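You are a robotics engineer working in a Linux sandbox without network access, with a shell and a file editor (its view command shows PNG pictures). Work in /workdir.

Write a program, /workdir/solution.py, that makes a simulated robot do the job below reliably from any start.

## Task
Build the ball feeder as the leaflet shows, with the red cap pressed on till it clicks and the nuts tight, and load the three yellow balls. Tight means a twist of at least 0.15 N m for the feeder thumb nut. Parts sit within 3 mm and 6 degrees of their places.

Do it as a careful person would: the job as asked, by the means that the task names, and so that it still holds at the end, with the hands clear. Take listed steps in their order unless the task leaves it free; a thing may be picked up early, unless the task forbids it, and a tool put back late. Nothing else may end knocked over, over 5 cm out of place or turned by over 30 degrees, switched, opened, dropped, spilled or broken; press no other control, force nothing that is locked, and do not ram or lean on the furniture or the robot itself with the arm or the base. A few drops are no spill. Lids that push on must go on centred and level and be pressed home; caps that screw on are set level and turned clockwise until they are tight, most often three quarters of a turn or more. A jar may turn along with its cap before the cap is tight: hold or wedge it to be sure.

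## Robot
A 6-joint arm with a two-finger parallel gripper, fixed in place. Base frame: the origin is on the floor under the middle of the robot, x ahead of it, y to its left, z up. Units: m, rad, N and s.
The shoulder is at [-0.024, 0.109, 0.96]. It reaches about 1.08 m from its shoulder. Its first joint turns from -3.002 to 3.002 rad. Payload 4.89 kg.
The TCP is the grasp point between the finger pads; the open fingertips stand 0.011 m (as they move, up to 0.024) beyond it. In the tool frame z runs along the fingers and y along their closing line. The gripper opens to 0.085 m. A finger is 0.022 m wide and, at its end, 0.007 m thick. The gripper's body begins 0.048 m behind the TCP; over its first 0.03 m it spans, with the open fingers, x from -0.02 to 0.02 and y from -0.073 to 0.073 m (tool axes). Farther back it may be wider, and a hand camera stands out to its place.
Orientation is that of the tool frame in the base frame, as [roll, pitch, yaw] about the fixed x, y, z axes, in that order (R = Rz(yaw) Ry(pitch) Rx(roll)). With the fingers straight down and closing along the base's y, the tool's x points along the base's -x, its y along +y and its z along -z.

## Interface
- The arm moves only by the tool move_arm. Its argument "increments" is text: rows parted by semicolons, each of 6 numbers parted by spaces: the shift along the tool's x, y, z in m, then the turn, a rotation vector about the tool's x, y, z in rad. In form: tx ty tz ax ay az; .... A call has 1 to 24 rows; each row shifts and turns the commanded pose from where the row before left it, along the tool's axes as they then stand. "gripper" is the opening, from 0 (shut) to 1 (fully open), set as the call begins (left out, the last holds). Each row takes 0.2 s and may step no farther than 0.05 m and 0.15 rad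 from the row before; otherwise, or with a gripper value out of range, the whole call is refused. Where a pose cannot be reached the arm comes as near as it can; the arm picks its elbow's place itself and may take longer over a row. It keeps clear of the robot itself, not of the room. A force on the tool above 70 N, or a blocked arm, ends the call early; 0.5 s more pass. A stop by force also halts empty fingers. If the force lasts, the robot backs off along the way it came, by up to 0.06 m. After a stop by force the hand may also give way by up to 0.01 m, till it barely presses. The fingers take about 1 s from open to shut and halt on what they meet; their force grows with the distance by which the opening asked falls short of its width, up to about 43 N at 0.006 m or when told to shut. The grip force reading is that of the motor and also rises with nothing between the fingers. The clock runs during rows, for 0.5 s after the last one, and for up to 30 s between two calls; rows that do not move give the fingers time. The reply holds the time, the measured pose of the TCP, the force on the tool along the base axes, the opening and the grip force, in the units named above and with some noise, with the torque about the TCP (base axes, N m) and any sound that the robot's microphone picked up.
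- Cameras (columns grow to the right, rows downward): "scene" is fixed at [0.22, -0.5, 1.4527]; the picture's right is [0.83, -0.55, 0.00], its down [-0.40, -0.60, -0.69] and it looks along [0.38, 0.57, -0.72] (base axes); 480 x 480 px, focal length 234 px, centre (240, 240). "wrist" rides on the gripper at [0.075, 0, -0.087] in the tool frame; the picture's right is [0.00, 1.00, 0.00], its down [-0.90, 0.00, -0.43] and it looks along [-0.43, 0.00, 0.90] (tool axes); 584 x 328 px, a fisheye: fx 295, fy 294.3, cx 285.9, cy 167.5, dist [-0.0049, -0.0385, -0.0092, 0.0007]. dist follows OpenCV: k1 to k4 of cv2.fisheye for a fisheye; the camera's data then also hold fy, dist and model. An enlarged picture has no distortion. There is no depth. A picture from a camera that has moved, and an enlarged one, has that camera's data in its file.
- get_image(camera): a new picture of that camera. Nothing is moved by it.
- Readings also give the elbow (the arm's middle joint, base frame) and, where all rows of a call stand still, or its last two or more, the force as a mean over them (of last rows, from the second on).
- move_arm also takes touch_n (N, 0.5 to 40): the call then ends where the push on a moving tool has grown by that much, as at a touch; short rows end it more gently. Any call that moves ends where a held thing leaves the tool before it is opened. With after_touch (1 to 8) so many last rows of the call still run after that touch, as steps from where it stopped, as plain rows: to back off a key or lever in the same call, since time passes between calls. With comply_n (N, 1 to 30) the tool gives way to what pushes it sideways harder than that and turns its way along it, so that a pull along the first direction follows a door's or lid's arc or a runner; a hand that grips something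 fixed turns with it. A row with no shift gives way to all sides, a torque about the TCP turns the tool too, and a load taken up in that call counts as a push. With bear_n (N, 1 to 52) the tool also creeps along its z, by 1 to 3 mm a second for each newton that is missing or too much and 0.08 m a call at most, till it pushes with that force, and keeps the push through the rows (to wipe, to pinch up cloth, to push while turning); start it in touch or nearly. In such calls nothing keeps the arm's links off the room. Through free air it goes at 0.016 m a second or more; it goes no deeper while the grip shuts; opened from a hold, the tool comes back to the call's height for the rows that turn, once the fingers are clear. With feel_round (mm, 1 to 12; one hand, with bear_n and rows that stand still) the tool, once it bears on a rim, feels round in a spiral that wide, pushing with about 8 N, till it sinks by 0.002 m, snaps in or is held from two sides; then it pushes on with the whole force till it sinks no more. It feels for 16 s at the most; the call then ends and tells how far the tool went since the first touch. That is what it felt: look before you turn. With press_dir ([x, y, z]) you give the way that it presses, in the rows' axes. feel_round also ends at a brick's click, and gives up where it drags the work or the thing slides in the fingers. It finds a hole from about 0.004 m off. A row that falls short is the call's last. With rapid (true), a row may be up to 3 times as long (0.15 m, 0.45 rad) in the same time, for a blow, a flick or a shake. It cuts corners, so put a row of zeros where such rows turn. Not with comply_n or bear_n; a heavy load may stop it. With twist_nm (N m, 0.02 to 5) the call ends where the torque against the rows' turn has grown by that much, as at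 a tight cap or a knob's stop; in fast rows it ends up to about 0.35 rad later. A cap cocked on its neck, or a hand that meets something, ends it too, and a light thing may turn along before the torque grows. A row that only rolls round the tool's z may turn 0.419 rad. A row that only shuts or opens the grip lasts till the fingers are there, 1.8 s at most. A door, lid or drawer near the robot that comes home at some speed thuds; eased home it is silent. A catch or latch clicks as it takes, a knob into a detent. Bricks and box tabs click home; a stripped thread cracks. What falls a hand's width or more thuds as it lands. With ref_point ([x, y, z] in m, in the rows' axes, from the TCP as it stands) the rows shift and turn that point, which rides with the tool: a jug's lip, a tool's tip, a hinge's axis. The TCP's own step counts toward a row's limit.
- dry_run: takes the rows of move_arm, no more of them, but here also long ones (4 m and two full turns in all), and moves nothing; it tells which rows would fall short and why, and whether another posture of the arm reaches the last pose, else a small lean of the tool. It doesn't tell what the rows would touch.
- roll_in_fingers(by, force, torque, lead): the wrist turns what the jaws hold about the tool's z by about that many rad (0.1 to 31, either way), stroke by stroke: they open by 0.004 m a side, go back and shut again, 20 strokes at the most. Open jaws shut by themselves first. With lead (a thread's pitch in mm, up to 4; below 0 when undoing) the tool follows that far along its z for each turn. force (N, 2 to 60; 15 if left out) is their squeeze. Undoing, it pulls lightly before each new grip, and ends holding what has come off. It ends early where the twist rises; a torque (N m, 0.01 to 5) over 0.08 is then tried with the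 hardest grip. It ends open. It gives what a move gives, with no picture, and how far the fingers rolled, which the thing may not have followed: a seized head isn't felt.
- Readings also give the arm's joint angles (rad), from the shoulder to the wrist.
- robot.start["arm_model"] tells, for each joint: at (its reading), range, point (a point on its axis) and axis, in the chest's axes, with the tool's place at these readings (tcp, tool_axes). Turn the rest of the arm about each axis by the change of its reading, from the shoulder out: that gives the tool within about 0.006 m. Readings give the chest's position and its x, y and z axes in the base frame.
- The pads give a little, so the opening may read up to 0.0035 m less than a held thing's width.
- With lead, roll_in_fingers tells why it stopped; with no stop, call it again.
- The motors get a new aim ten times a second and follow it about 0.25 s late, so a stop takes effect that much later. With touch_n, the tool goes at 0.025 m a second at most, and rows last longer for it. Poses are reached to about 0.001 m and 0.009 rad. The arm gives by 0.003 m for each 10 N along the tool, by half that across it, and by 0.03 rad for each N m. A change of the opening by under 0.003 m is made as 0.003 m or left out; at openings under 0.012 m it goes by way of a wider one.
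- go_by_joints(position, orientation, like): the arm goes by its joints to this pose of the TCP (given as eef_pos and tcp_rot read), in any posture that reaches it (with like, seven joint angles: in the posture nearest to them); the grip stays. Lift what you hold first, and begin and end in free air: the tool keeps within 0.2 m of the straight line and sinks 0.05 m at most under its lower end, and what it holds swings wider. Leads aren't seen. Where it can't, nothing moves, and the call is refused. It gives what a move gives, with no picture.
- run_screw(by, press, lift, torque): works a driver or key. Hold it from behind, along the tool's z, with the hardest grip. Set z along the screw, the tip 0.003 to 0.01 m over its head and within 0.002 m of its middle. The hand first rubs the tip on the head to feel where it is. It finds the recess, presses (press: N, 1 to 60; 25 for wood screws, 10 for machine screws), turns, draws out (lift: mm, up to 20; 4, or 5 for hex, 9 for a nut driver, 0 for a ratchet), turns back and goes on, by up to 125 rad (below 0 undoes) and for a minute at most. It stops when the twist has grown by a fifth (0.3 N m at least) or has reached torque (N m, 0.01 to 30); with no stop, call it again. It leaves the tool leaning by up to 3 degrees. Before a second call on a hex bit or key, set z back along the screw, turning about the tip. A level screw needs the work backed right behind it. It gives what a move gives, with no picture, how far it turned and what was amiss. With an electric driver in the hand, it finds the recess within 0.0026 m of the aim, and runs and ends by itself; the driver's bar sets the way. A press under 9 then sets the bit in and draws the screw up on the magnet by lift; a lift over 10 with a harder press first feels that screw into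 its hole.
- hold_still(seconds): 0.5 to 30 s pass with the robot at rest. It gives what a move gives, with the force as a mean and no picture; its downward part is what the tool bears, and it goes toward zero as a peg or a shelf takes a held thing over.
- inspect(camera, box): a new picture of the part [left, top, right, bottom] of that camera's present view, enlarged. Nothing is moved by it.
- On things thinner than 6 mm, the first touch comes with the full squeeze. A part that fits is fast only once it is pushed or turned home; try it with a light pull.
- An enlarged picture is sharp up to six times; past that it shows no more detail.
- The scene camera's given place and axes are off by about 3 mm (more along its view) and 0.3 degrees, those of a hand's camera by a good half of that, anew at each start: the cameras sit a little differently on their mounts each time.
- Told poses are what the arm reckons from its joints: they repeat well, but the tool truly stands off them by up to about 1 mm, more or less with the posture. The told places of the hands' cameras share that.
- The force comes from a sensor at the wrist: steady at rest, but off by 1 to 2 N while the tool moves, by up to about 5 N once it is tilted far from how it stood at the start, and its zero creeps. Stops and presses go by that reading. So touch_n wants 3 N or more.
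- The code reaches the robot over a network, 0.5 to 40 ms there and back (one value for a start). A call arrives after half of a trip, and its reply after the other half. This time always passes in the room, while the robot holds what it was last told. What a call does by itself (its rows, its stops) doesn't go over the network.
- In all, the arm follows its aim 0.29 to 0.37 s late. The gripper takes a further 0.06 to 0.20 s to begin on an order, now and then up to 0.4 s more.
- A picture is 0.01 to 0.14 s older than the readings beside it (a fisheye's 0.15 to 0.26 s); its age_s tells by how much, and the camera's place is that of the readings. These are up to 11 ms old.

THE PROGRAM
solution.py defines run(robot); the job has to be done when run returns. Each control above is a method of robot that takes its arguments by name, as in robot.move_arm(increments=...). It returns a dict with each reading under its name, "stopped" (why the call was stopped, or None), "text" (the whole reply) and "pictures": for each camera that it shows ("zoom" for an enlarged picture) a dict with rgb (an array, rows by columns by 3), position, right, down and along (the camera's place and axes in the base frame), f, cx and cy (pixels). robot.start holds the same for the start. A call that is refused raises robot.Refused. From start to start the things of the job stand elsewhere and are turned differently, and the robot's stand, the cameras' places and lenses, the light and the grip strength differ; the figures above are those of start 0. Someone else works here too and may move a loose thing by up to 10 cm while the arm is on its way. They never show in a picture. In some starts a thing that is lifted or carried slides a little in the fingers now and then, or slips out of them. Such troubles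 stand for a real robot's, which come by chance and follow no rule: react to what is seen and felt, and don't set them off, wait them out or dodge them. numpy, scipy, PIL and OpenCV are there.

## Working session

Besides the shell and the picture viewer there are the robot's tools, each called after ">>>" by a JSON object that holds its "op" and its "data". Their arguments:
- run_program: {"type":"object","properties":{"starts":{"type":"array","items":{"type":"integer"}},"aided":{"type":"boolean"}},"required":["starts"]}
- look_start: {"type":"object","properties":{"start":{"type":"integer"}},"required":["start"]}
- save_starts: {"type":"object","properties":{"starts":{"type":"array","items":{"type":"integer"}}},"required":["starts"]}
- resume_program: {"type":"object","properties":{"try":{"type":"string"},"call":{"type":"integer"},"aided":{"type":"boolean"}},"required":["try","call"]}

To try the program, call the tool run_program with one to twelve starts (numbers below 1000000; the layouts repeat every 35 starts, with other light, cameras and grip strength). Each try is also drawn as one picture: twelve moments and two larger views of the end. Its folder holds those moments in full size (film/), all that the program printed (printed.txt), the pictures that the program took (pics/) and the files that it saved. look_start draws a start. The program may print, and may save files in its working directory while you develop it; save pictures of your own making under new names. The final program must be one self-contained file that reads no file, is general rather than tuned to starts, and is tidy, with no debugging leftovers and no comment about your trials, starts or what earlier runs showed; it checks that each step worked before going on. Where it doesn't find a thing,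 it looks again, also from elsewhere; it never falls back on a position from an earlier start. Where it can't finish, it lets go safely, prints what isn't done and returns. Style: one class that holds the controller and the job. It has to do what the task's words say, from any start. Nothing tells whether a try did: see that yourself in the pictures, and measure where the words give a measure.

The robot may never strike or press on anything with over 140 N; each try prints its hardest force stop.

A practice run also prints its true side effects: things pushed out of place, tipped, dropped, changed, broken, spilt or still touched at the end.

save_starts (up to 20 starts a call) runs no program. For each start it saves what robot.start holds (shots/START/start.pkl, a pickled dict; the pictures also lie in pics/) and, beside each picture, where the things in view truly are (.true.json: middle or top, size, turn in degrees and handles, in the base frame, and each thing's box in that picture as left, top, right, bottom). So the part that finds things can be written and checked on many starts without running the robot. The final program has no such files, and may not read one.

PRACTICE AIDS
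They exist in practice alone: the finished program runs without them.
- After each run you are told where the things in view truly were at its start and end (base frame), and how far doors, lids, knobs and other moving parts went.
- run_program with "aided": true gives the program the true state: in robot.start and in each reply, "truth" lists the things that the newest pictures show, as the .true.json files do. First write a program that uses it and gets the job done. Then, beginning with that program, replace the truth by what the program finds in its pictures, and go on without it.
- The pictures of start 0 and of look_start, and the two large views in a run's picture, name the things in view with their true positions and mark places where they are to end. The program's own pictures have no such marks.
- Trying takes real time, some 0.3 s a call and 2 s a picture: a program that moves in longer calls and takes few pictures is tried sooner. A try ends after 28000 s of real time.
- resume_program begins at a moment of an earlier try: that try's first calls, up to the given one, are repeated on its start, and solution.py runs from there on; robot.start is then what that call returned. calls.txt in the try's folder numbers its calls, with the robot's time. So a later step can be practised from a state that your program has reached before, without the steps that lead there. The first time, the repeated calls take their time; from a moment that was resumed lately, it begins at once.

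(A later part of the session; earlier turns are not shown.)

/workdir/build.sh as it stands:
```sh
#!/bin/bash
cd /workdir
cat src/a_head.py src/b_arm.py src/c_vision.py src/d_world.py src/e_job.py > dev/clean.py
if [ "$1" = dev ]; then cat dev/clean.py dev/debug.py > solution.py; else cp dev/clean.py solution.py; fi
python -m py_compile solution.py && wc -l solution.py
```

```bash
cd /workdir && cat src/d_world.py
```

```text
    # ------------------------------------------------------------------ looking around

    def held_thing(self):
        return self.held and Record(part=self.held.part, pose=self.tool @ self.held.pose)

    def picture(self, points, margin=1.15):
        """An enlarged picture of the hand camera that frames these points."""
        lens = self.lens
        local = apply(inverse(self.tool @ self.eye), points)
        angle = np.arctan2(norm(local[:, :2], axis=1), local[:, 2])
        bent = angle * (1 + sum(k * angle ** (2 * n + 2) for n, k in enumerate(lens['dist'])))
        pixels = unit(local[:, :2]) * bent[:, None] * lens['f'] + [lens['cx'], lens['cy']]
        size = np.array(lens['rgb'].shape[1::-1], float)
        low, high = np.clip([pixels.min(0), pixels.max(0)], 0, size)
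        half = float(np.clip((high - low).max() / 2 * margin, 55, size[1] / 2))
        centre = np.clip((low + high) / 2, half, size - half)
        reply = self.robot.inspect(camera='wrist', box=[round(float(v), 1) for v in (*centre - half, *centre + half)])
        zoom = reply['pictures']['zoom']
        return self.view_of(zoom, min(1.0, norm(local.mean(0)) / zoom['f'] / (0.2 * MM)))

    def picture_of(self, *things):
        return self.picture(np.vstack([apply(t.pose, t.part.cloud) for t in things]), 1.25)

    def aim(self, point, distance, slant=0.0, swing=0.0, subject=None, inward=0.22):
        """Takes the open hand to where its camera sees the point from this distance; tells whether it could.

        The line of sight runs inward toward the fingers and is slanted to the side by the slant; the hand
        is turned from its heading by the swing. Places are preferred from which nothing hides the subject.
        """
        points = self.obstacles()
        others = [t for t in self.built + self.loose if subject and t is not subject and norm(self.middle(t) - point) < 0.2]
        heading = self.coordinates(self.tool)[5] + swing
        sight = np.array([-math.sin(inward), 0.0, math.cos(inward)])
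        outward = np.cross(unit((point - self.shoulder) * [1, 1, 0]), UP)
        options = [(abs(yaw) * 0.3 + lean * 2 + more * 12, yaw, lean, more, side)
                   for yaw in np.arange(-6, 7) * 0.5 for lean in (0, 0.12, 0.25, 0.4, 0.6)
                   for more in (0, 0.05, 0.1, 0.18) for side in ((1, -1) if slant else (0,))]
        best = Record(cost=math.inf)
        for cost, yaw, lean, more, side in sorted(options):
            attitude = turn(*outward * lean) @ turn(z=heading + yaw) @ turn(x=side * slant) @ DOWN
            pose = placed(attitude, point - attitude[:3, :3] @ (sight * (distance + more) + self.eye[:3, 3]))
            if cost < best.cost and self.reachable(pose) and self.gap(pose, 0.085, points) > 0.025:
                for other in others:
                    cost += 5 * self.hides(other.part, other.pose, apply(subject.pose, subject.part.cloud[::3]),
                                           (pose @ self.eye)[:3, 3]).mean()
                best = min(best, Record(cost=cost, pose=pose), key=lambda option: option.cost)
        if best.cost < math.inf:
            self.travel(best.pose, 0.085)
        return best.cost < math.inf

    def survey(self, point, distance, **how):
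        """A view of the bench around the point, as wide as it gets clear of the fingers."""
        self.aim(point, distance, **how)
        band = [(-math.sin(a), 0.0, math.cos(a)) for a in (-0.11, 0.52)]
        return self.picture(apply(self.tool, self.eye[:3, 3] + np.array(band)), 1.0)

    def scan(self, point, distance=0.4):
        """Looks at the bench around the point and brings the map of it up to date."""
        view = self.survey(np.r_[point[:2], self.bench + 0.02], distance)
        wanted = {step.name for step in STEPS[len(self.built) - 1:]} | {'ball ring'}
        found = self.spot(view, sorted(wanted))
        self.loose = [t for t in self.loose if self.visible(view, apply(t.pose, t.part.cloud), self.built).mean() < 0.9]
        for thing in found:
            twins = [t for t in self.loose if t.part is thing.part
                     and norm(self.middle(t) - self.middle(thing)) < max(0.014, t.part.radius)]
            if not twins or thing.shown > 0.8:
                self.loose = [t for t in self.loose if not any(t is twin for twin in twins)] + [thing]
        self.map_clutter(view)
        self.map_boards(view)
        return view

    def map_clutter(self, view):
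        """Notes what the view shows besides wood and known parts: paper stands tall, pegs and the rest are low."""
        scale = self.coarse_scale(view)
        foreign, paper, light = (self.coarse(layer, scale) for layer in (view.foreign, view.colours['paper'], view.light))
        sure = self.built + [t for t in self.loose if t.score > 2.75]
        known = cv2.dilate(self.cover(view, sure, scale, light.shape), np.ones((7, 7), np.uint8)) > 0
        rest = ndimage.binary_opening((foreign > 0.5) & ~known, np.ones((4, 4)))
        blobs, count = ndimage.label(rest)
        tall = np.r_[False, ndimage.sum(paper, blobs, range(1, count + 1)) > 500][blobs]
        feet = np.c_[self.clutter[:, :2], np.full(len(self.clutter), self.bench)]
        kept = [self.clutter[~self.in_frame(view, feet, 8)]]
        for mask, height, every in ((tall, 0.24, 5), (rest & ~tall, 0.03, 3)):
            for contour in cv2.findContours(mask.astype(np.uint8), cv2.RETR_EXTERNAL, cv2.CHAIN_APPROX_NONE)[0]:
                kept.append(self.on_plane(view, contour[::every, 0] / scale, self.bench) * [1, 1, 0] + height * UP)
        ring = np.hypot(*np.mgrid[-5:6, -5:6]).round() == 5
        glint = cv2.blur(light, (2, 2)) - ndimage.percentile_filter(light, 85, footprint=ring)
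        pegs = np.argwhere((glint > 0.17) & (glint == ndimage.maximum_filter(glint, 7)) & ~known & ~rest)[:, ::-1]
        for top in self.on_plane(view, pegs / scale, self.bench + 0.022):
            kept.append(top * [1, 1, 0] + MM * np.array([(3, 0, 23), (-3, 0, 23), (0, 3, 23), (0, -3, 23)]))
        self.clutter = np.vstack(kept)

    def map_boards(self, view):
        """Notes a strip of board behind each straight edge between light wood and dark."""
        scale = self.coarse_scale(view)
        light = self.coarse(view.light, scale)
        wood = ndimage.binary_erosion(self.coarse(view.foreign, scale) < 0.5)
        edges = cv2.Canny(np.uint8(np.clip(170 + 100 * light, 0, 255)), 25, 45) * wood
        lines = cv2.HoughLinesP(edges, 1, math.pi / 360, 20, minLineLength=25, maxLineGap=30)
        self.boards = []
        for ends in [] if lines is None else lines.reshape(-1, 2, 2):
            along = np.linspace(*ends, int(norm(ends[1] - ends[0])))
            across = unit(ends[1] - ends[0])[::-1] * [1, -1]
            sides = along + np.array([-9, -3, 3, 9])[:, None, None] * across
            tones = self.sample(light, sides)
            rise = np.where(self.sample(np.float32(wood), sides).min(0) > 0.5, tones[2:] - tones[:2], np.nan)
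            rise = np.where(rise[0] * rise[1] > 0, np.minimum(*abs(rise)) * np.sign(rise[0]), 0 * rise[0])
            sign = np.sign(np.nansum(rise))
            good = np.flatnonzero(ndimage.binary_opening(sign * rise > 0.17, np.ones(3)))
            if len(good) > max(15, 0.5 * np.isfinite(rise).sum()):
                pixels = np.array([along[good[0]], along[good[-1]], along[good[0]] - sign * 9 * across])
                first, last, inner = self.on_plane(view, (pixels + 0.5) / scale - 0.5, self.bench + BOARD)[:, :2]
                inward = unit(last - first)[::-1] * [1, -1]
                self.boards.append((first, np.array([last - first, 0.05 * inward * np.sign(inward @ (inner - first))])))

    def ground(self, points):
        """The height of the bench, the base plate or, where it was scanned last, a board under each point."""
        heights = np.full(len(points), self.bench)
        for corner, sides in self.boards:
            local = (points[:, :2] - corner) @ unit(sides).T
            heights[((local > -1.5 * MM) & (local < norm(sides, axis=1) + 1.5 * MM)).all(1)] = self.bench + BOARD
        heights[(abs(apply(inverse(self.built[0].pose), points)[:, :2]) < (0.097, 0.09)).all(1)] = self.bench + 0.012
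        return heights

    def find_base(self):
        """Finds the base, with all that is built on it, and where the camera sits on its mount."""
        built = self.built or [Record(part=self.parts['base'], pose=np.eye(4))]
        stations = [self.middle(built[0])] * bool(self.built)
        stations += [np.r_[self.shoulder[:2] + r * np.array([math.cos(a), math.sin(a)]), self.bench]
                     for r in (0.62, 0.8, 0.45) for a in (0.25, -0.15, 0.65, -0.55, 1.05)]
        for _ in range(len(stations)):
            view = self.survey(stations.pop(0), 0.6)
            scale = self.coarse_scale(view)
            paint = self.coarse(view.colours['grey'], scale)
            best = Record(score=1.1, group=None)
            for guess in self.guesses(view, built[0].part, paint, scale):
                group = [Record(part=t.part, pose=guess.pose @ inverse(built[0].pose) @ t.pose) for t in built]
                score = guess.merit + self.fit(group, [view], [0.01, 0.01, 0.01, 0.005, 0.005, 0.1], (12, 9, 6, 4, 2.5, 2))
                best = max(best, Record(score=score, group=group), key=lambda option: option.score)
            if best.group:
                self.built = best.group
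                if self.measure_base():
                    return
        raise RuntimeError('the base is nowhere to be seen')

    def measure_base(self):
        """Fits the base and the camera's mount to views from several sides; tells whether they fit."""
        views = []
        for slant, swing in ((0, 0), (0.5, 0), (0, 2.1), (0.5, 0), (0, 2.1)):
            self.aim(self.middle(self.built[0]) + 0.03 * UP, 0.36, slant, swing)
            views.append(self.picture(apply(self.built[0].pose, self.built[0].part.cloud), 1.05))
            share = self.fit(self.built, views, [0.01, 0.01, 0.01, 0.005, 0.005, 0.05], (20, 12, 7, 4, 2.5, 2),
                             calibrate=len(views) > 1)
            if share < 0.4:
                return False
        self.bench = self.built[0].pose[2, 3]
        return True

    def search(self, name):
        """Scans the bench, from the base outward, until a part of this name turns up."""
        self.strays.add(name)
        for distance in (0.55, 0.42):
            for x, y in ((0, -0.28), (0, 0.28), (0, 0), (0.17, -0.28), (-0.17, -0.28), (0.17, 0.28), (-0.17, 0.28),
                         (-0.17, 0), (0.17, 0), (0, -0.55), (0, 0.55), (0.17, -0.55), (0.17, 0.55)):
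                self.scan(self.middle(self.built[0]) + [x, y, 0], distance)
                if any(t.part.name == name and not self.doubted(t) for t in self.loose):
                    return
            self.doubts = []
        if not any(t.part.name == name for t in self.loose):
            raise RuntimeError(f'no {name} is to be seen')

    def doubted(self, thing):
        return sum(name == thing.part.name and norm(place - self.middle(thing)) < 0.015 for name, place in self.doubts)

    def find(self, name, near=None):
        """Looks at the likeliest loose part of this name afresh, from two sides, and returns it."""
        def likeliest():
            options = [t for t in self.loose if t.part.name == name]
            if near is not None:
                return min(options, key=lambda t: norm(self.middle(t) - near), default=None)
            return max(options, default=None,
                       key=lambda t: t.score - self.doubted(t) + 0.3 * (tilt_of(t.pose) < 0.3))

        for _ in range(6):
            thing = likeliest()
            if thing is None or self.doubted(thing) > 1:
                self.search(name)
                thing = likeliest()
            place = self.middle(thing)
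            first = self.scan(place)
            thing = min((t for t in self.loose if t.part.name == name and t.view is first),
                        key=lambda t: norm(self.middle(t) - place) + 0.2 * self.doubted(t), default=None)
            if thing is None or not self.aim(self.middle(thing), 0.27, slant=0.5, subject=thing):
                self.doubts.append((name, place))
                continue
            second = self.picture(self.middle(thing) + thing.part.size / 2 * np.vstack([np.eye(3), -np.eye(3)]), 1.4)
            if self.triangulate(thing, (first, second)):
                thing.score = max(thing.score, 3.0)
                mask = self.cover(first, [thing], self.coarse_scale(first), thing.mask.shape)
                self.loose = [t for t in self.loose if t is thing or t.view is not first or mask[t.mask > 0].mean() < 0.5]
                self.map_clutter(first)
                return thing
            self.doubts.append((name, self.middle(thing)))
        raise RuntimeError(f'no {name} could be made out')

    def outlined(self, thing, views):
        """The few poses of a spotted part, at any slant, at which its silhouette best matches both views."""
        part, middle, play = thing.part, self.middle(thing), 12
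        if part.folds:
            attitudes = [turn(*tilt * np.array([math.cos(a), math.sin(a)])) @ rival for rival in thing.rivals
                         for tilt in (0, 0.3) for a in np.arange(0, 6 if tilt else 1) * math.tau / 6]
        else:
            tilts = np.radians(range(0, 1 if 'ball' in part.name else 91 if part.reversible else 181, 15))
            attitudes = [turn(z=a) @ turn(y=tilt) for tilt in tilts
                         for a in np.linspace(0, math.tau, 1 + round(27 * math.sin(tilt)), endpoint=False)]
        scales = [self.coarse_scale(view) for view in views]
        colour = 'black' if part.inlays else part.colour
        paints = [self.coarse(view.colours[colour], scale) for view, scale in zip(views, scales)]
        options = []
        for attitude in attitudes:
            trial = Record(part=part, pose=placed(attitude, middle) @ shift(*-part.centre), merit=0.0)
            planes, eyes = [], [self.camera(view)[:3, 3] for view in views]
            for view, scale, paint, eye in zip(views, scales, paints, eyes):
                kernel, corner = self.stencil(view, trial, scale, part.inlays)
                window = cv2.warpAffine(paint, np.c_[np.eye(2), play - corner], np.add(kernel.shape[::-1], 2 * play))
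                _, merit, _, at = cv2.minMaxLoc(cv2.matchTemplate(window, kernel, cv2.TM_CCORR))
                ray = unit(self.on_plane(view, self.project(view, middle) + (np.array(at) - play) / scale, middle[2]) - eye)
                planes.append(np.eye(3) - np.outer(ray, ray))
                trial.merit += merit
            point = np.linalg.solve(sum(planes), sum(plane @ eye for plane, eye in zip(planes, eyes)))
            trial.merit -= 60 * norm(planes[0] @ (point - eyes[0]))
            trial.pose = shift(*point - middle) @ trial.pose
            options.append(trial)
        chosen = []
        for trial in sorted(options, key=lambda option: -option.merit):
            changes = [inverse(pose) @ trial.pose for pose in chosen]
            if len(chosen) < 10 and all((norm(turn_of(c)) if part.folds else tilt_of(c)) > 0.28 for c in changes):
                chosen.append(trial.pose)
        return chosen

    def triangulate(self, thing, views):
        """Settles a spotted part's stance and pose from two views; tells whether it is what it seemed."""
        part = thing.part
        sights = [unit(self.middle(thing) - self.camera(view)[:3, 3]) for view in views]
        poses = self.outlined(thing, views)
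        depths = np.arange(-0.03, 0.016, 0.001)
        for rival in thing.rivals:
            clouds = apply(rival, part.cloud) + depths[:, None, None] * sights[0]
            match = self.sample(views[1].colours[part.colour], self.project(views[1], clouds)).mean(1)
            poses.append(shift(*np.average(depths, weights=np.maximum(match - match.max() + 0.03, 0)) * sights[0]) @ rival)
        options = []
        for pose in poses:
            free = Record(part=part, pose=pose, score=0.0)
            self.fit([free], views, [0.004] * 3 + [0.25] * 3, (14, 9, 6, 4, 2.5, 2), behind=self.built)
            options.append(free)
            for rest in (0, math.pi / 2, math.pi):
                if abs(tilt_of(free.pose) - rest) < 0.12:
                    options.append(Record(part=part, pose=self.levelled(free, rest), score=0.2 if part.size < 0.03 else 0.05))
                    spin = 0.2 if rest == math.pi / 2 and part.folds else 1e-4
                    self.fit(options[-1:], views, [0.004] * 3 + [spin, spin, 0.2], (4, 2.5, 2), behind=self.built)
        for option in options:
            option.foot = apply(option.pose, part.skin)[:, 2].min() - part.pitch / 2 - self.bench
            option.score += (np.mean([self.likeness(view, option, self.built) for view in views])
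                             + 0.04 * (tilt_of(option.pose) < 0.4) - 100 * max(0.0, -option.foot - 0.002))
        best = max(options, key=lambda option: option.score)
        thing.pose, thing.likeness = best.pose, best.score
        for level in (0.0, BOARD):
            if abs(best.foot - level) < 0.003 and abs(math.sin(2 * tilt_of(best.pose))) < 0.01:
                thing.pose = shift(*sum(sights) * (level - best.foot) / sum(sights)[2]) @ best.pose
        blend = np.mean([self.blends_in(view, thing) for view in views])
        return best.score - 3 * max(0.0, blend - 0.12) > 1.9

    def levelled(self, thing, tilt):
        """The thing's pose, turned about its middle to exactly this tilt."""
        hinge = unit(np.cross(UP, thing.pose[:3, 2]))
        attitude = turn(*hinge * (tilt - tilt_of(thing.pose))) @ thing.pose
        return placed(attitude, self.middle(thing)) @ shift(*-thing.part.centre)
```

```bash
cd /workdir && sed -n 1,250p src/e_job.py
```

```text
    # ------------------------------------------------------------------ planning a grip

    def holds(self, part, lying):
        """Poses of the tool on a part, relative to its grip's site, each with the width between the fingers, the
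        line that the pads bear on and a cost.

        Leaning fingers may take a round part off centre, and one that lies can also be taken by its two faces.
        """
        site, band, width, _ = GRIPS[part.name]
        site, width = site[2] * MM, width * MM
        line = (np.arange(band[0] + 0.25, band[1], 0.5)[:, None] * MM - site) * UP
        for lean in np.radians(LEANS):
            attitude = DOWN @ turn(y=lean)
            tip = 0.011 * (UP + attitude[:3, 2])
            corners = tip[2] + 0.011 * np.array([1, -1]) * attitude[2, 0]
            if abs(lean) < math.pi / 2:
                tip[2] -= min(0.0, corners.min())
            else:
                tip[2] -= max(0.0, site + corners.max() - part.height + 1.5 * MM)
            way, span = (UP, 0.021) if lying else (np.array([np.sign(attitude[0, 2]), 0, 0]), 0.009)
            for off in np.arange(0, span, 0.002) if 0.5 < abs(lean) < 2.6 and not part.folds else (0.0,):
                yield placed(attitude, tip - off * way) @ shift(z=-self.fingertip(width)), width, line, 10 * off
        if lying and not part.folds and part.height < 0.07:
            for roll in (math.pi / 2, -math.pi / 2):
                across = shift(z=part.height / 2 - site) @ turn(y=math.pi / 2) @ turn(z=roll)
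                yield across @ shift(z=0.006 - self.fingertip(part.height)), part.height, apply(across, ACROSS), 0.3

    def grips(self, thing):
        """Ways to take the thing from above: each with the thing's pose, spun if it is round, and the tool's on it."""
        part, pose = thing.part, thing.pose
        site, _, _, headings = GRIPS[part.name]
        if part.name == 'ball':
            pose = shift(*self.middle(thing) - part.centre)
        elif not part.folds and 0.02 < tilt_of(pose) < 3.12:
            pose = pose @ turn(z=math.atan2(pose[2, 1], pose[2, 0]))
        ends = [pose] + [pose @ shift(z=part.height) @ turn(y=math.pi)] * part.reversible
        holds = list(self.holds(part, abs(pose[2, 2]) < 0.7))
        for end in (end for end in ends if end[2, 2] > -0.3 or not part.reversible):
            for heading, (hold, width, line, cost) in itertools.product(np.radians(headings), holds):
                spin, frame = turn(z=heading), shift(*np.array(site) * MM)
                spun, frame = (end, frame @ spin) if part.folds else (end @ spin, frame)
                if (spun @ frame @ hold)[2, 2] < -0.55:
                    yield Record(pose=spun, tool=frame @ hold, width=width, line=apply(frame, line), cost=cost,
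                                 give=0.0045)

    def pinches(self, thing):
        """Rough grips from any side, in which a small thing turns until it sits between the fingers."""
        middle, body = self.middle(thing), apply(thing.pose, thing.part.skin)
        line = apply(inverse(thing.pose), middle + ACROSS)
        for heading, lean in itertools.product(np.radians(ANY), np.radians(LEANS[:13])):
            tool = placed(turn(z=heading) @ DOWN @ turn(y=lean), middle)
            width = np.ptp(body @ tool[:3, 1])
            if width < 0.07:
                tool = inverse(thing.pose) @ tool @ shift(z=0.008 - self.fingertip(width))
                yield Record(pose=thing.pose, tool=tool, width=width, line=line, cost=10 * width, give=width - 0.01)

    def firmness(self, grip, tool):
        """How well the pads bear on the part with the tool at this pose, from 0 to 1."""
        x, _, z = apply(inverse(tool) @ grip.pose, grip.line).T
        return min(1.0, ((abs(x) < 0.0105) & (z < self.fingertip(grip.width))).sum() / min(len(x), 20))

    def strain(self, tool, width, play, points):
        """What it costs to come down to this pose of the tool and leave it; infinite if it can't be done."""
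        way = [tool, tool @ shift(z=-0.03), self.raised(tool @ shift(z=-0.03), 0.06)]
        high = self.raised(tool, max(0.0, self.bench + 0.24 - tool[2, 3]))
        gap = min(self.gap(tool, width, points, play=play), 0.03)
        if gap < 1.5 * MM or not all(self.reachable(pose) for pose in way + [high]):
            return math.inf
        gap = min(gap, *(self.gap(pose, width + play, points) for pose in way[1:]))
        if gap < 1.5 * MM:
            return math.inf
        return 3 * max(0.0, 1 - gap / 0.008) ** 2 + 0.3 * (1 - gap / 0.03) + 0.05 * abs(self.wrist(tool)[1])

    def takes(self, thing, grips, snug=False):
        """Those of the grips that can be made on the thing where it lies, the easiest first.

        If snug, the fingers may also open less and come down off centre, to get into a tight place.
        """
        middle, points = self.middle(thing), self.obstacles(without=thing)
        points = points[norm(points - middle, axis=1) < 0.4]
        own = apply(thing.pose, thing.part.cloud)
        floor = apply(thing.pose, thing.part.skin)[:, 2].min() - thing.part.pitch / 2
        if floor > self.bench + 0.05:
            floor = points[(norm(points[:, :2] - middle[:2], axis=1) < 0.008) & (points[:, 2] < middle[2]), 2].max(initial=floor)
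        heading = self.coordinates(self.tool)[5]
        styles = [(0.0, JAW_PLAY, 0.0)] + [(aside, 0.0055, 1 + 100 * abs(aside)) for aside in (0, 0.006, -0.006)] * snug
        found = []
        for grip, (aside, play, cost) in itertools.product(grips, styles):
            take = grip.pose @ grip.tool @ shift(x=aside)
            slant = tilt_of(take @ DOWN)
            if cost and slant > 0.65:
                continue
            soles = apply(take, np.array([(x * high[0], side * y, high[2]) for low, high in self.hand(grip.width, play)[:3]
                                          for x in (-1, -0.5, 0, 0.5, 1) for y in (low[1], high[1]) for side in (1, -1)]))
            lift = max(0.0, (np.maximum(self.ground(soles), floor) + 1.5 * MM - soles[:, 2]).max())
            take = self.raised(take, lift)
            firmness = self.firmness(grip, take)
            if (firmness < 0.45 or self.lowest(take, grip.width + play) < self.bench + MM
                    or self.gap(take, grip.width + play, own) < 0.5 * MM):
                continue
            cost += (grip.cost + self.strain(take, grip.width, play, points) + 2 * slant ** 2 + slant + 20 * lift
                     + 3 * (1 - firmness) + 0.03 * abs(self.coordinates(take)[5] - heading))
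            if cost < math.inf:
                found.append(Record(**{**vars(grip), 'tool': inverse(grip.pose) @ take, 'play': play, 'cost': cost}))
        return sorted(found, key=lambda grip: grip.cost)

    def plan(self, thing, grips, targets, steepest=1.0):
        """The best of the grips to take the thing to one of the target poses, or None."""
        points = self.obstacles(without=thing)
        points = points[norm(points - targets[0][:3, 3], axis=1) < 0.4]
        targets = np.array(targets)
        floors = [apply(target, thing.part.cloud)[:, 2].min() + MM / 2 for target in targets]
        askew = abs(np.sin(2 * np.arccos(np.clip(targets[:, 2, 2], -1, 1))))
        best, strains = Record(cost=math.inf), {}
        for grip in grips:
            puts = targets @ grip.tool
            slants = np.arccos(np.clip(-puts[:, 2, 2], -1, 1))
            costs = grip.cost + 2 * slants ** 2 + askew / 2
            for k in np.flatnonzero((costs < best.cost) & (slants <= steepest)):
                key = tuple(puts[k].round(3).ravel())
                if key not in strains:
                    clear = self.lowest(puts[k], grip.width + JAW_PLAY) > floors[k]
                    strains[key] = self.strain(puts[k], grip.width, JAW_PLAY, points) if clear else math.inf
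                if costs[k] + strains[key] < best.cost:
                    swing = abs(self.coordinates(puts[k])[5] - self.coordinates(grip.pose @ grip.tool)[5])
                    best = min(best, Record(cost=costs[k] + strains[key] + 0.03 * swing, grip=grip, target=targets[k]),
                               key=lambda option: option.cost)
        return best if best.cost < math.inf else None

    # ------------------------------------------------------------------ taking and letting go

    def take(self, thing, grip):
        """Grips the thing and lifts it."""
        name, jaws = thing.part.name, grip.width + grip.play
        thing.pose = grip.pose
        depth = self.fingertip(grip.width) - apply(inverse(grip.tool), thing.part.cloud)[:, 2].min()
        back = shift(z=-depth - 0.015)
        self.travel(thing.pose @ grip.tool @ back, jaws, wary=0.05)
        before = self.middle(thing)
        view = self.picture_of(thing)
        self.fit([thing], [view], [0.002, 0.002, 2e-5, 1e-3, 1e-3, 0.03], behind=self.built)
        if self.likeness(view, thing, self.built) < thing.part.proof or norm(self.middle(thing) - before) > 0.004:
            raise RuntimeError(f'the {name} is no longer where it was')
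        grip.pose, goal = thing.pose, thing.pose @ grip.tool
        if norm((goal @ back - self.order)[:3, 3]) > MM:
            self.move(goal @ back)
        self.align(goal @ back, self.fingertip(grip.width) * UP, 0.8 * MM)
        self.move(goal @ shift(z=-0.014), *self.between(goal @ shift(z=-0.014), goal, 0.0025), stride=0.005, touch_n=4)
        if (inverse(self.tool) @ goal)[2, 3] > 0.003:
            if self.firmness(grip, self.tool @ shift(z=-MM)) < 0.45:
                self.note_bump()
                self.move(goal @ back, stride=0.01)
                raise RuntimeError(f'a finger met something beside the {name}')
            self.move(self.order @ shift(z=-MM))
        self.set_jaws(grip.width - BALL_SQUEEZE if name == 'ball' else 0)
        if not -grip.give < self.opening - grip.width < 0.003:
            self.set_jaws(jaws)
            self.move(goal @ back, stride=0.01)
            raise RuntimeError(f'the fingers did not close on the {name}')
        self.loose = [t for t in self.loose if t is not thing]
        self.held = Record(part=thing.part, pose=inverse(self.tool) @ thing.pose, width=grip.width,
                           origin=thing.pose, taken=self.order)
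        self.bumps = self.bumps[:0]
        self.visited.append(self.middle(thing)[:2])
        self.move(self.raised(self.order, 0.025), stride=0.006)
        self.rise()
        self.look_in_hand()

    def look_in_hand(self, wary=False):
        """Finds how the part sits in the fingers now; tells whether it could be made out.

        One picture tells little of distance, so the part is first taken to be where it was, then to have
        slid up or down, and only then to have swung as well.
        """
        view = self.picture_of(self.held_thing())
        start, view.held = view.held, None
        if start.part.name == 'ball':
            return self.painted(view, start) > 0.4 or self.lose()
        axes = turn(z=math.atan2(-self.tool[0, 1], self.tool[1, 1]))
        pads = self.tool @ shift(z=self.fingertip(self.held.width) - 0.008)
        slides = np.arange(-0.003, apply(start.pose, start.part.cloud)[:, 2].max() - pads[2, 3] + 0.008, 0.003)
        swings = [side * angle for angle in (0.04, 0.12, 0.2, 0.3, 0.42, 0.55, 0.7, 0.9) for side in (1, -1)]
        tight, loose = [1e-4, 7e-4, 2.5e-4, 0.003, 0.003, 0.03], [0.002, 7e-4, 0.002, 0.005, 0.1, 0.03]
        best = Record(score=-1)
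        for doubt, slack, changes in ((0.0, loose if wary else tight, [(0, 0)]), (0.1, tight, itertools.product(slides, [0])),
                                      (0.25, loose, itertools.product(slides[1::2], swings))):
            for slide, swing in changes:
                trial = Record(part=start.part, pose=self.raised(pads @ turn(y=swing) @ inverse(pads) @ start.pose, -slide))
                share = self.fit([trial], [view], slack, axes=axes)
                shown = [self.in_frame(view, apply(t.pose, t.part.cloud)).mean() for t in (start, trial)]
                trial.likeness = self.likeness(view, trial) - max(0.0, shown[0] - shown[1])
                trial.score = trial.likeness + share / 2 - doubt - abs(swing) / 2
                best = max(best, trial, key=lambda option: option.score)
            if best.score > 2.4:
                break
        if best.likeness > start.part.proof:
            self.held.pose = inverse(self.tool) @ best.pose
        return best.likeness > start.part.proof

    def let_go(self):
        """Opens the fingers a little and draws them back from the part, and up clear of the feeder."""
        held, self.held = self.held, None
        depth = self.fingertip(held.width) - apply(held.pose, held.part.cloud)[:, 2].min()
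        self.set_jaws(held.width + JAW_PLAY)
        back = self.order @ shift(z=-depth - 0.015)
        self.move(back, self.raised(back, max(0.0, self.bench + 0.15 - self.lowest(back, self.opening))), stride=0.015, settle=2)

    def lower(self, goal, beyond, feel=True, force=7):
        """Takes the held part straight down to the goal, and beyond it till it bears, feeling round where it catches.

        Tells how far it stays above the goal.
        """
        left, spirals = math.inf, 2 * feel
        for _ in range(8):
            heights = [self.order[2, 3] - goal[2, 3]]
            while heights[-1] > -beyond or len(heights) < 2:
                heights.append(heights[-1] - (0.005 if 0.009 < heights[-1] < heights[0] - 0.02 else 0.0016))
            self.move(*[self.raised(goal, height) for height in heights[1:]], touch_n=force)
            before, left = left, self.tool[2, 3] - goal[2, 3]
            if left < 0.003 or before - left < 0.001 and not spirals:
                break
            if before - left < 0.001:
                self.send([np.zeros(6)] * 2, bear_n=6, feel_round=3, press_dir=(-self.tool[2, :3]).round(4).tolist())
                self.order, spirals = self.tool, spirals - 1
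                goal = placed(goal, np.r_[self.tool[:2, 3], goal[2, 3]])
        return left

    def set_down(self, pose, feel=False):
        """Puts the held part down on the bench, at this pose or on whatever is under it."""
        self.travel(self.raised(pose, 0.05) @ inverse(self.held.pose))
        before = self.held.pose
        self.look_in_hand()
        goal = pose @ inverse(self.held.pose)
        if not self.reachable(goal):
            goal = pose @ inverse(before)
        self.move(self.raised(goal, 0.03), stride=0.005, touch_n=4)
        self.align(self.raised(goal, 0.03), self.held.pose[:3, 3], 0.8 * MM)
        self.lower(goal, 0.004, feel, 4)
        thing = self.held_thing()
        self.let_go()
        thing.score, thing.view = 3.0, None
        self.loose.append(thing)
        return thing

    # ------------------------------------------------------------------ parts that lie awkwardly

    def free_spot(self, near):
        """A point on the bench with plain, empty wood all round it."""
        known = np.array([self.middle(t)[:2] for t in self.built[:1] + [t for t in self.loose if t.score > 2.9]] + self.visited)
```

```bash
cd /workdir && sed -n 251,500p src/e_job.py; cat dev/mock.py
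```

```text
        spread = cv2.convexHull(np.float32(known))
        options = []
        for place in self.visited[5:6] + [near, known.mean(0)]:
            view = self.scan(place, 0.55)
            scale = self.coarse_scale(view)
            light, foreign = self.coarse(view.light, scale), self.coarse(view.foreign, scale)
            rough = ndimage.maximum_filter(ndimage.gaussian_gradient_magnitude(light, 1.5) * 25 + foreign, 41,
                                           mode='constant', cval=9)
            points = self.obstacles()
            for row, column in np.argwhere(rough[::8, ::8] < 1) * 8:
                spot = self.on_plane(view, np.array([column, row]) / scale, self.bench)
                if cv2.pointPolygonTest(spread, tuple(spot[:2]), True) > -0.02:
                    room = (norm(points[:, :2] - spot[:2], axis=1) - 0.6 * (points[:, 2] - self.bench)).min()
                    far = max(0.0, abs(norm((spot - self.shoulder)[:2]) - 0.6) - 0.1)
                    options.append((rough[row, column] + 12 * max(0.0, 0.09 - room) + 5 * far, tuple(spot)))
            if min(options, default=[9])[0] < 0.6:
                break
        if not options:
            raise RuntimeError('there is no free place on the bench')
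        return np.array(min(options)[1])

    def plan_move(self, thing, spot):
        """A plan that stands the thing up at the spot, or else lays it on its side or its head there, or None.

        A squat part may be let go at a slant, from which it drops into the stance by itself.
        """
        part, grips = thing.part, self.takes(thing, self.grips(thing), snug=True)
        slants = (0.0, 0.35, -0.35) if part.height < 2 * part.radius and not part.folds else (0.0,)
        for tilts in [(0.0,)] if part.folds else [(0.0,), (math.pi / 2, -math.pi / 2), (math.pi,)]:
            targets = [placed(turn(z=a) @ turn(y=tilt + slant), spot) @ shift(*-part.centre)
                       for slant in slants for tilt in tilts for a in np.radians(ANY)]
            plan = self.plan(thing, grips, [self.grounded(part, pose) for pose in targets])
            if plan:
                return plan
        targets = [self.grounded(part, placed(turn(z=a) @ thing.pose, spot)) for a in np.radians(ANY)]
        return self.plan(thing, self.takes(thing, self.pinches(thing), snug=True), targets)

    def grounded(self, part, pose):
        """The part's pose, raised or lowered till it touches the bench."""
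        return self.raised(pose, self.bench - apply(pose, part.skin)[:, 2].min())

    def blocker(self, thing, spot):
        """The loose part that keeps the fingers from moving the thing to the spot, or None."""
        loose, self.loose = self.loose, [t for t in self.loose if t.part.name not in GRIPS]
        plan = self.plan_move(thing, spot)
        self.loose = loose
        if plan:
            take, width = plan.grip.pose @ plan.grip.tool, plan.grip.width + plan.grip.play
            return min((t for t in loose if t is not thing and t.part.name in GRIPS), default=None,
                       key=lambda t: self.gap(take, width, apply(t.pose, t.part.cloud)))

    def make_ready(self, thing):
        """Makes a thing easier to take: moves it, or what hems it in, to a free spot. Tells where it is then."""
        name, place = thing.part.name, self.middle(thing)
        spot = self.free_spot(place)
        for depth in range(3):
            thing = self.find(thing.part.name, self.middle(thing))
            plan = self.plan_move(thing, spot)
            if plan:
                self.take(thing, plan.grip)
                moved = self.set_down(plan.target)
                return place if depth else self.middle(moved)
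            thing = self.blocker(thing, spot)
            if not thing:
                break
        raise RuntimeError(f'the fingers can not get at the {name}')

    # ------------------------------------------------------------------ the steps of the leaflet

    def seat(self, step):
        """The pose in which the step's part belongs, centred on what carries it."""
        base = self.built[0].pose
        seat = base @ step.seat
        if step.on != 'base':
            carrier = next(t for t in self.built if t.part.name == step.on)
            yaw = math.remainder(turn_of(inverse(base) @ carrier.pose)[2], math.pi / 2) if carrier.part.folds else 0
            top = apply(carrier.pose, carrier.part.height * UP)
            seat = placed(seat @ turn(z=yaw), np.r_[top[:2], seat[2, 3]])
        return seat

    def check_base(self):
        """Follows the base in a picture from where the hand is; raises if it is no longer about there."""
        view = self.picture_of(*self.built)
        group = [Record(part=t.part, pose=t.pose) for t in self.built]
        if self.fit(group, [view], [0.002, 0.002, 0.0002, 1e-4, 1e-4, 0.02], (12, 7, 4, 2.5, 2)) < 0.4:
            self.base_lost = True
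            raise RuntimeError('the base is no longer where it was')
        self.built = group

    def fetch(self, step):
        """Takes the step's part in a grip that can put it on its seat; returns its turn about the seat's axis."""
        part = self.parts[step.name]
        spins = [turn(z=a) for a in np.arange(0, math.tau - 0.01, math.tau / (part.folds or 24))]
        place = None
        for _ in range(5):
            thing = self.find(step.name, place)
            seat = self.raised(self.seat(step), step.drop)
            plan = self.plan(thing, self.takes(thing, self.grips(thing)), [seat @ spin for spin in spins], step.steepest)
            if plan:
                self.take(thing, plan.grip)
                return inverse(seat) @ plan.target
            place = self.make_ready(thing)
        raise RuntimeError(f'the {step.name} can not be taken the right way')

    def insert(self, step, spin):
        """Brings the held part down onto its seat."""
        above = max(step.lead_in + 0.012, self.bench + 0.15 - self.seat(step)[2, 3])
        for attempt in range(4):
            self.travel(self.raised(self.seat(step) @ spin, above) @ inverse(self.held.pose))
            self.delivered = step.name != 'nut'
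            if not self.look_in_hand(wary=attempt % 2):
                raise RuntimeError(f'the {step.name} has turned in the fingers')
            self.check_base()
            goal = self.seat(step) @ spin @ inverse(self.held.pose)
            if not self.reachable(goal) or step.name == 'nut' and tilt_of(goal @ DOWN) > 0.05:
                raise RuntimeError(f'the {step.name} has turned in the fingers')
            start = self.raised(goal, step.lead_in + 0.004)
            if self.move(self.raised(goal, above), start, stride=0.005, touch_n=5):
                self.align(start, self.held.pose[:3, 3])
                if step.name == 'nut':
                    if self.lower(self.raised(goal, NUT_RUN), 0.005, force=4) < 0.003 and self.screw(goal):
                        return
                elif -0.004 < self.lower(self.raised(goal, step.drop), 0.005 * (not step.drop)) < 0.003:
                    return
            self.move(placed(self.order, np.r_[self.order[:2, 3], goal[2, 3] + above]), stride=0.008)
        raise RuntimeError(f'the {step.name} does not go onto its seat')

    def screw(self, goal):
        """Runs the held nut down its thread; tells whether it came tight on its seat, else takes it off again."""
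        held, self.held = self.held, None
        rolled = 0.0
        for _ in range(8):
            if self.tool[2, 3] < goal[2, 3] - MM:
                self.move(self.raised(self.order, 0.003), settle=2)
            turns = (self.tool[2, 3] - goal[2, 3]) / MM + 1.5
            self.note(self.robot.roll_in_fingers(by=min(31.0, turns * math.tau), lead=1.0, torque=NUT_TORQUE, force=15))
            self.order, rolled = self.tool, rolled + abs(self.reply.get('fingers rolled', 0))
            if 'torque asked' in (self.reply['stopped'] or ''):
                if self.tool[2, 3] < goal[2, 3] + 0.0033:
                    self.held = held
                    return True
                break
        for _ in range(3):
            if self.opening > held.width + 0.003:
                self.note(self.robot.roll_in_fingers(by=-min(31.0, rolled + 6), lead=-1.0, force=15))
        self.order = self.tool
        self.set_jaws(0)
        self.held = held
        return False

    def seated(self, step):
        """Looks whether the step's part sits on its seat; returns it as it sits, or None."""
        thing = Record(part=self.parts[step.name], pose=self.seat(step))
        for slant in (0.0, 0.0) if step.name == 'ball' else (None, 0.3, 0.7):
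            if slant is not None:
                self.aim(self.middle(thing), 0.25, slant, 0.5, thing, inward=0.22 * bool(slant))
            trial = Record(part=thing.part, pose=thing.pose)
            view = self.picture_of(trial)
            share = self.fit([trial], [view], [0.002, 0.002, 0.0002, 0.005, 0.005, 0.04], behind=self.built)
            if step.name == 'ball':
                shows = self.painted(view, trial, self.built) > 0.55 and (share > 0.62 or self.built[-1].part.name != 'ball')
            else:
                shows = share > 0.3 and self.likeness(view, trial, self.built) > thing.part.proof + 0.1
            if shows and norm(self.middle(trial) - self.middle(thing)) < 0.004:
                return trial

    def press_home(self, step):
        """Presses on the seated cap with the shut fingertips until it clicks."""
        top = apply(self.seat(step), self.parts[step.name].height * UP)
        goal = self.pose_at(np.r_[top + self.fingertip(0) * UP, 0, 0, self.coordinates(self.tool)[5]])
        self.travel(self.raised(goal, 0.03), 0.0)
        self.move(self.raised(goal, 0.003), stride=0.01)
        home = False
        for depth in np.arange(0.009, 0.024, 0.003):
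            self.move(self.raised(goal, -depth), stride=0.002, settle=2)
            home = 'snap' in self.sounds or 'click' in self.sounds
            if home or self.reply['force'][2] > 36:
                home = home or self.tool[2, 3] < goal[2, 3] + MM
                break
        self.move(self.raised(goal, 0.04), stride=0.008, settle=2, gripper=0.4)
        if not home:
            raise RuntimeError('the cap does not click')

    def fit_part(self, step):
        """Does one step of the leaflet."""
        if not (self.delivered and self.seated(step)):
            self.sounds, self.delivered = '', False
            self.insert(step, self.fetch(step))
            self.delivered = True
            self.let_go()
        if step.name == 'cap':
            self.press_home(step)
        thing = self.seated(step)
        if not thing:
            raise RuntimeError(f'the {step.name} is not to be seen on its seat')
        self.built.append(thing)
        self.delivered = False

    def recover(self):
        """After a mishap: gets clear, puts back what the hand still holds and finds the base again if need be."""
        self.rise()
        if self.held:
            pose, self.delivered = self.held.origin, False
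            if tilt_of(inverse(self.held.taken) @ pose @ inverse(self.held.pose)) > 0.2:
                pose = self.grounded(self.held.part, self.held.taken @ self.held.pose)
            self.set_down(pose, feel=True)
        if self.base_lost:
            self.find_base()
            self.base_lost = False

    def build(self):
        """Works through the steps, and tries each again after a mishap."""
        mishaps = 0
        while len(self.built) <= len(STEPS):
            try:
                if mishaps:
                    self.recover()
                self.fit_part(STEPS[len(self.built) - 1])
                mishaps = 0
            except (RuntimeError, self.robot.Refused) as mishap:
                mishaps += 1
                if mishaps > 5:
                    raise
                print(f'Trying again: {mishap}.')

    def run(self):
        try:
            self.move(self.raised(self.order, max(0.0, self.bench + 0.35 - self.tool[2, 3])))
            self.find_base()
            for y in (-0.28, 0.0, 0.28):
                self.scan(self.middle(self.built[0]) + [0.02, y, 0], 0.6)
            self.build()
            print('The feeder is built and loaded.')
        except (RuntimeError, self.robot.Refused) as mishap:
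            left = ', '.join(step.name for step in STEPS[max(0, len(self.built) - 1):])
            print(f'Giving up: {mishap}. Not fitted: {left}.')
            self.base_lost = False
            with contextlib.suppress(RuntimeError, self.robot.Refused):
                self.recover()


def run(robot):
    FeederJob(robot).run()
# smoke test: kinematic fake robot, vision stubbed out
exec(open('/workdir/dev/tv.py').read())
L=lambda *a: None
v=RV('021_start15',359); PIC=pickle.load(open('/workdir/runs/021_start15/v359.pkl','rb'))
class Fake:
    Refused=ValueError; n=0; T=J.tool.copy(); w=.085; rolls=0; jam=False
    def rep(s,**k): return dict(eef_pos=s.T[:3,3].tolist(),tcp_rot=Rotation.from_matrix(s.T[:3,:3]).as_euler('xyz').tolist(),opening=s.w,force=[0,0,0],**{'stopped':None,**k})
    def move_arm(s,increments,gripper=None,**k):
        for r in increments.split(';'):
            r=[float(x) for x in r.split()]; assert norm(r[:3])<=.05 and norm(r[3:])<=.15,(r); s.T=s.T@shift(*r[:3])@turn(*r[3:])
        if gripper is not None: s.w=max(gripper*.085,GRIPS[STEPS[len(J.built)-1].name][1]*MM-.003 if gripper==0 else 0)
        return s.rep(heard='snap')
    def hold_still(s,**k): return s.rep()
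    def roll_in_fingers(s,by,lead,**k):
        s.rolls+=1; by=min(abs(by),15); s.T=s.T@shift(z=lead*by/math.tau*MM); s.w=.036 if lead>0 else .023
        return s.rep(stopped='the twist at the wrist rose to the torque asked for' if s.rolls%3==0 or s.jam else None,**{'fingers rolled':by})
F=J.robot=Fake(); J.order=J.tool
def pic(*a,**k):
    v.tool=J.tool; v.held=J.held_thing(); J.lastview=v; return v
low=J.lower; J.lower=lambda g,b,*a,**k: low(g,0,*a,**k); J.picture=pic; J.fit=lambda *a,**k:.9; J.likeness=lambda *a,**k:2.5; J.painted=lambda *a,**k:1
def find(name,near=None):
    t=Record(part=J.parts[name],pose=shift(.62,-.15,.748),view=v,score=3); return t
J.find=find; J.loose=[]; J.clutter=J.clutter[:0]
J.built=J.built[:1]; J.build(); print('built',len(J.built))
J.built=J.built[:13]; F.jam=True; J.find_base=lambda:None; J.scan=lambda *a:None; J.run()
```

```bash
cd /workdir && sed -i 's/\.name\]\[1\]\*MM/.name][2]*MM/' dev/mock.py && ./build.sh dev && cat dev/opt.py && time python3 dev/mock.py 2>&1 | tail -20; cat dev/debug.py
```

```text
1752 solution.py
dict()
built 21
The feeder is built and loaded.


# ---- development only
import os, sys, time, pickle, traceback
np.set_printoptions(precision=2, suppress=True, linewidth=200)
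OPT = eval(open('/workdir/dev/opt.py').read())
_log = open('log.txt', 'w')
def L(*a): print(*a, file=_log, flush=True)
def P(T): return '%s %s' % (T[:3, 3] * 1000, np.degrees(turn_of(T)))
STD = ('t', 'eef_pos', 'tcp_rot', 'force', 'mean force', 'ft_torque', 'opening', 'gripper_force', 'joint angles', 'elbow', 'chest position', 'chest axes', 'stopped', 'text', "joints allow a turn about the tool's z of", 'pictures', 'truth')
class Spy:
    def __init__(s, r): s._r = r; s.start = r.start; s.Refused = r.Refused; s.n = 0; s.truth = None
    def __getattr__(s, name):
        f = getattr(s._r, name)
        def g(**k):
            rep = f(**k); s.n += 1
            if 'truth' in rep and rep['truth']: s.truth = rep['truth']
            if 'eef_pos' in rep:
                o = {a: round(b, 2) if isinstance(b, float) else b for a, b in k.items() if a != 'increments'}
                extra = str({a: b for a, b in rep.items() if a not in STD and not a.startswith('stop')} or '')
                L('   #%d t%.0f %s %s n=%d p=%s F=%s M=%s w=%.1f g=%.0f %s %s' % (s.n, rep['t'], name[:4], o or '', k.get('increments', '').count(';') + 1, np.array(rep['eef_pos']) * 1000, rep['force'], rep['ft_torque'], rep['opening'] * 1000, rep['gripper_force'], (rep['stopped'] or '')[:(40 if 'touch_n' in k else 300)], extra))
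            return rep
        return g
def overlay(J, v, things, behind=(), text=True):
    im = v.rgb.copy()
    for t in things:
        m = J.match_edges(v, [t], 2, [o for o in list(behind) if o is not t])
        if m is None: continue
        for (u, w), ok in zip(J.project(v, m.points), m.weight * (abs(m.offset) < 1.3)):
            cv2.circle(im, (int(u * 16), int(w * 16)), 11, (0, 255, 0) if ok > .5 else (255, 0, 255), -1, cv2.LINE_AA, 4)
        if text and hasattr(t, 'score'):
            u, w = J.project(v, J.middle(t)); cv2.putText(im, '%s %.2f' % (t.part.name[:6], t.score), (int(u) - 40, int(w) - 14), 0, .4, (255, 255, 255), 1, cv2.LINE_AA)
    return im
def save(J, v, tag, im):
    im = cv2.resize(im, (584, 584))
    cv2.putText(im, '%d %s' % (v.n, tag), (5, 18), 0, .6, (255, 255, 0), 2, cv2.LINE_AA); cv2.imwrite('d%03d_%s.jpg' % (v.n, tag.replace(' ', '_')), im[..., ::-1])
def wrap(name):
    def deco(fn):
        old = getattr(FeederJob, name)
        setattr(FeederJob, name, lambda self, *a, **k: fn(self, old, *a, **k))
    return deco
def plain(x):
    if isinstance(x, Record): return {k: (v.name if k == 'part' else plain(v)) for k, v in vars(x).items() if k not in ('view', 'rivals', 'mask')}
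    if isinstance(x, list): return [plain(v) for v in x]
    return x
def rich(J, x):
    if isinstance(x, dict): return Record(**{k: (J.parts[v] if k == 'part' else rich(J, v)) for k, v in x.items()}, view=None)
    if isinstance(x, list): return [rich(J, v) for v in x]
    return x
KEYS = ('mount', 'bench', 'wood', 'built', 'loose', 'clutter', 'held', 'eye', 'order', 'visited', 'boards')
def state(J): return {k: plain(getattr(J, k)) for k in KEYS}
@wrap('view_of')
def _(J, old, pic, shrink=1.0):
    v = old(J, pic, shrink); v.rgb = J.coarse(pic['rgb'], shrink); v.n = J.robot.n; J.lastview = v
    pickle.dump({**state(J), 'tool': J.tool, 'opening': J.opening, 'shrink': shrink, 'pic': {k: b for k, b in pic.items() if k != 'rgb'}, 'png': cv2.imencode('.png', pic['rgb'])[1]}, open('v%03d.pkl' % v.n, 'wb'))
    return v
@wrap('fit')
def _(J, old, things, views, *a, **k):
    before = things[0].pose; r = old(J, things, views, *a, **k); who = sys._getframe(2).f_code.co_name
    if who in ('take', 'check_base', 'measure_base', 'seated'):
        L('  fit', who, things[0].part.name, 'view', views[-1].n, 'share %.2f' % r, 'like %.2f' % J.likeness(views[-1], things[0], k.get('behind', ())) if len(things) == 1 else '', 'moved', (things[0].pose - before)[:3, 3] * 1000, np.degrees(turn_of(things[0].pose @ inverse(before))), ('mount ' + P(J.mount)) if k.get('calibrate') else '')
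        save(J, views[-1], who + ' ' + things[0].part.name, overlay(J, views[-1], things, list(things) + list(k.get('behind', ())), False))
    return r
@wrap('scan')
def _(J, old, *a, **k):
    t0 = time.process_time(); v = old(J, *a, **k); T = [t for t in J.loose if t.view is v]
    L('  scan', v.n, '%.1fs' % (time.process_time() - t0), ', '.join('%s %.2f' % (t.part.name, t.score) for t in T)); im = overlay(J, v, T)
    for c, (u, w) in zip(J.clutter, J.project(v, np.c_[J.clutter[:, :2], np.full(len(J.clutter), J.bench)])):
        if abs(u) < 900 and abs(w) < 900: cv2.circle(im, (int(u), int(w)), 2, (255, 0, 0) if c[2] > .1 else (0, 255, 255), -1)
    save(J, v, 'scan', im); return v
@wrap('triangulate')
def _(J, old, t, vs):
    a, b = vs; t0 = time.process_time(); r = old(J, t, vs); L('  tri', t.part.name, r, 'view', b.n, 'mid', J.middle(t) * 1000, 'foot %.1f' % (1000 * (apply(t.pose, t.part.skin)[:, 2].min() - J.bench)), 'tilt %.1f' % math.degrees(tilt_of(t.pose)), 'like %.2f' % t.likeness, 'views %d %d' % (a.n, b.n), '%.1fs' % (time.process_time() - t0))
    save(J, b, 'tri ' + t.part.name, overlay(J, b, [t], text=False)); return r
@wrap('look_in_hand')
def _(J, old, *a, **k):
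    b = J.held.pose; t0 = time.process_time(); r = old(J, *a, **k); t = J.held_thing(); v = J.lastview; c = t.part.centre
    L('  inhand', t.part.name, 'view', v.n, 'like %.2f' % J.likeness(v, t), 'moved', (apply(J.held.pose, c) - apply(b, c)) * 1000, np.degrees(turn_of(J.held.pose @ inverse(b))), r, '%.1fs' % (time.process_time() - t0))
    save(J, v, 'hand ' + t.part.name, overlay(J, v, [t], text=False)); return r
@wrap('align')
def _(J, old, goal, point, *a):
    n = J.robot.n; old(J, goal, point, *a); L('  align', J.robot.n - n, 'calls, miss', (apply(goal, point) - apply(J.tool, point)) * 1000, turn_of(goal @ inverse(J.tool)) * 1000)
@wrap('takes')
def _(J, old, t, *a, **k):
    t0 = time.process_time(); r = old(J, t, *a, **k); L('  takes', t.part.name, k, len(r), '%.1fs' % (time.process_time() - t0)); return r
@wrap('plan')
def _(J, old, t, *a, **k):
    t0 = time.process_time(); r = old(J, t, *a, **k)
    if r: L('  plan', t.part.name, '%.1fs' % (time.process_time() - t0), 'cost %.2f width %.0f play %.0f firm %.2f low %.1f take %s put %s to tilt %.0f' % (r.cost, r.grip.width * 1000, r.grip.play * 1000, J.firmness(r.grip, r.grip.pose @ r.grip.tool), 1000 * (J.lowest(r.grip.pose @ r.grip.tool, r.grip.width) - J.bench), np.degrees(J.coordinates(r.grip.pose @ r.grip.tool)[3:]), np.degrees(J.coordinates(r.target @ r.grip.tool)[3:]), np.degrees(tilt_of(r.target))))
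    return r
@wrap('fit_part')
def _(J, old, step):
    k = len(J.built) - 1
    if k >= OPT.get('stop', 99): raise KeyboardInterrupt
    L('STEP', k, step.name, 'after call', J.robot.n, 'wall %.0f' % (time.time() - T0)); pickle.dump(state(J), open('state_%d.pkl' % J.robot.n, 'wb'))
    try: return old(J, step)
    except RuntimeError as e: L('MISHAP', e); raise
@wrap('free_spot')
def _(J, old, *a):
    r = old(J, *a); L('  spot', r * 1000); v = J.lastview; im = v.rgb.copy(); cv2.circle(im, tuple(int(c) for c in J.project(v, r)), 20, (0, 255, 0), 2); save(J, v, 'spot', im); return r
@wrap('lower')
def _(J, old, *a, **k):
    r = old(J, *a, **k); L('  lower left %.1f' % (r * 1000)); return r
@wrap('recover')
def _(J, old):
    try: return old(J)
    except RuntimeError as e: L('MISHAP in recover', e); raise
T0 = time.time()
def run(robot):
    spy = Spy(robot)
    if OPT.get('resume'):
        here = robot.start; spy.start = pickle.load(open('/workdir/shots/%s/start.pkl' % OPT['resume'].split('start')[-1].split('/')[0], 'rb'))
    J = FeederJob(spy)
    if OPT.get('resume'): J.note(here if 'eef_pos' in here else robot.hold_still(seconds=0.5))
    try:
        if OPT.get('resume'):
            for k, v in pickle.load(open(OPT['resume'], 'rb')).items():
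                if k in KEYS: setattr(J, k, rich(J, v))
            J.robot.n = OPT.get('call') or int(OPT['resume'].split('_')[-1][:-4])
            if norm((J.order - J.tool)[:3, 3]) > .004: J.order = J.tool
            if OPT.get('script'): exec(open(OPT['script']).read(), {**globals(), 'J': J, 'robot': J.robot})
            else: J.build()
        else: J.run()
    except KeyboardInterrupt: pickle.dump(state(J), open('state_%d.pkl' % J.robot.n, 'wb'))
    except Exception: L(traceback.format_exc()); print(traceback.format_exc()[-700:])
    L('END calls', J.robot.n, 'wall %.0f' % (time.time() - T0))
real	0m39.280s
user	0m38.967s
sys	0m0.287s
```

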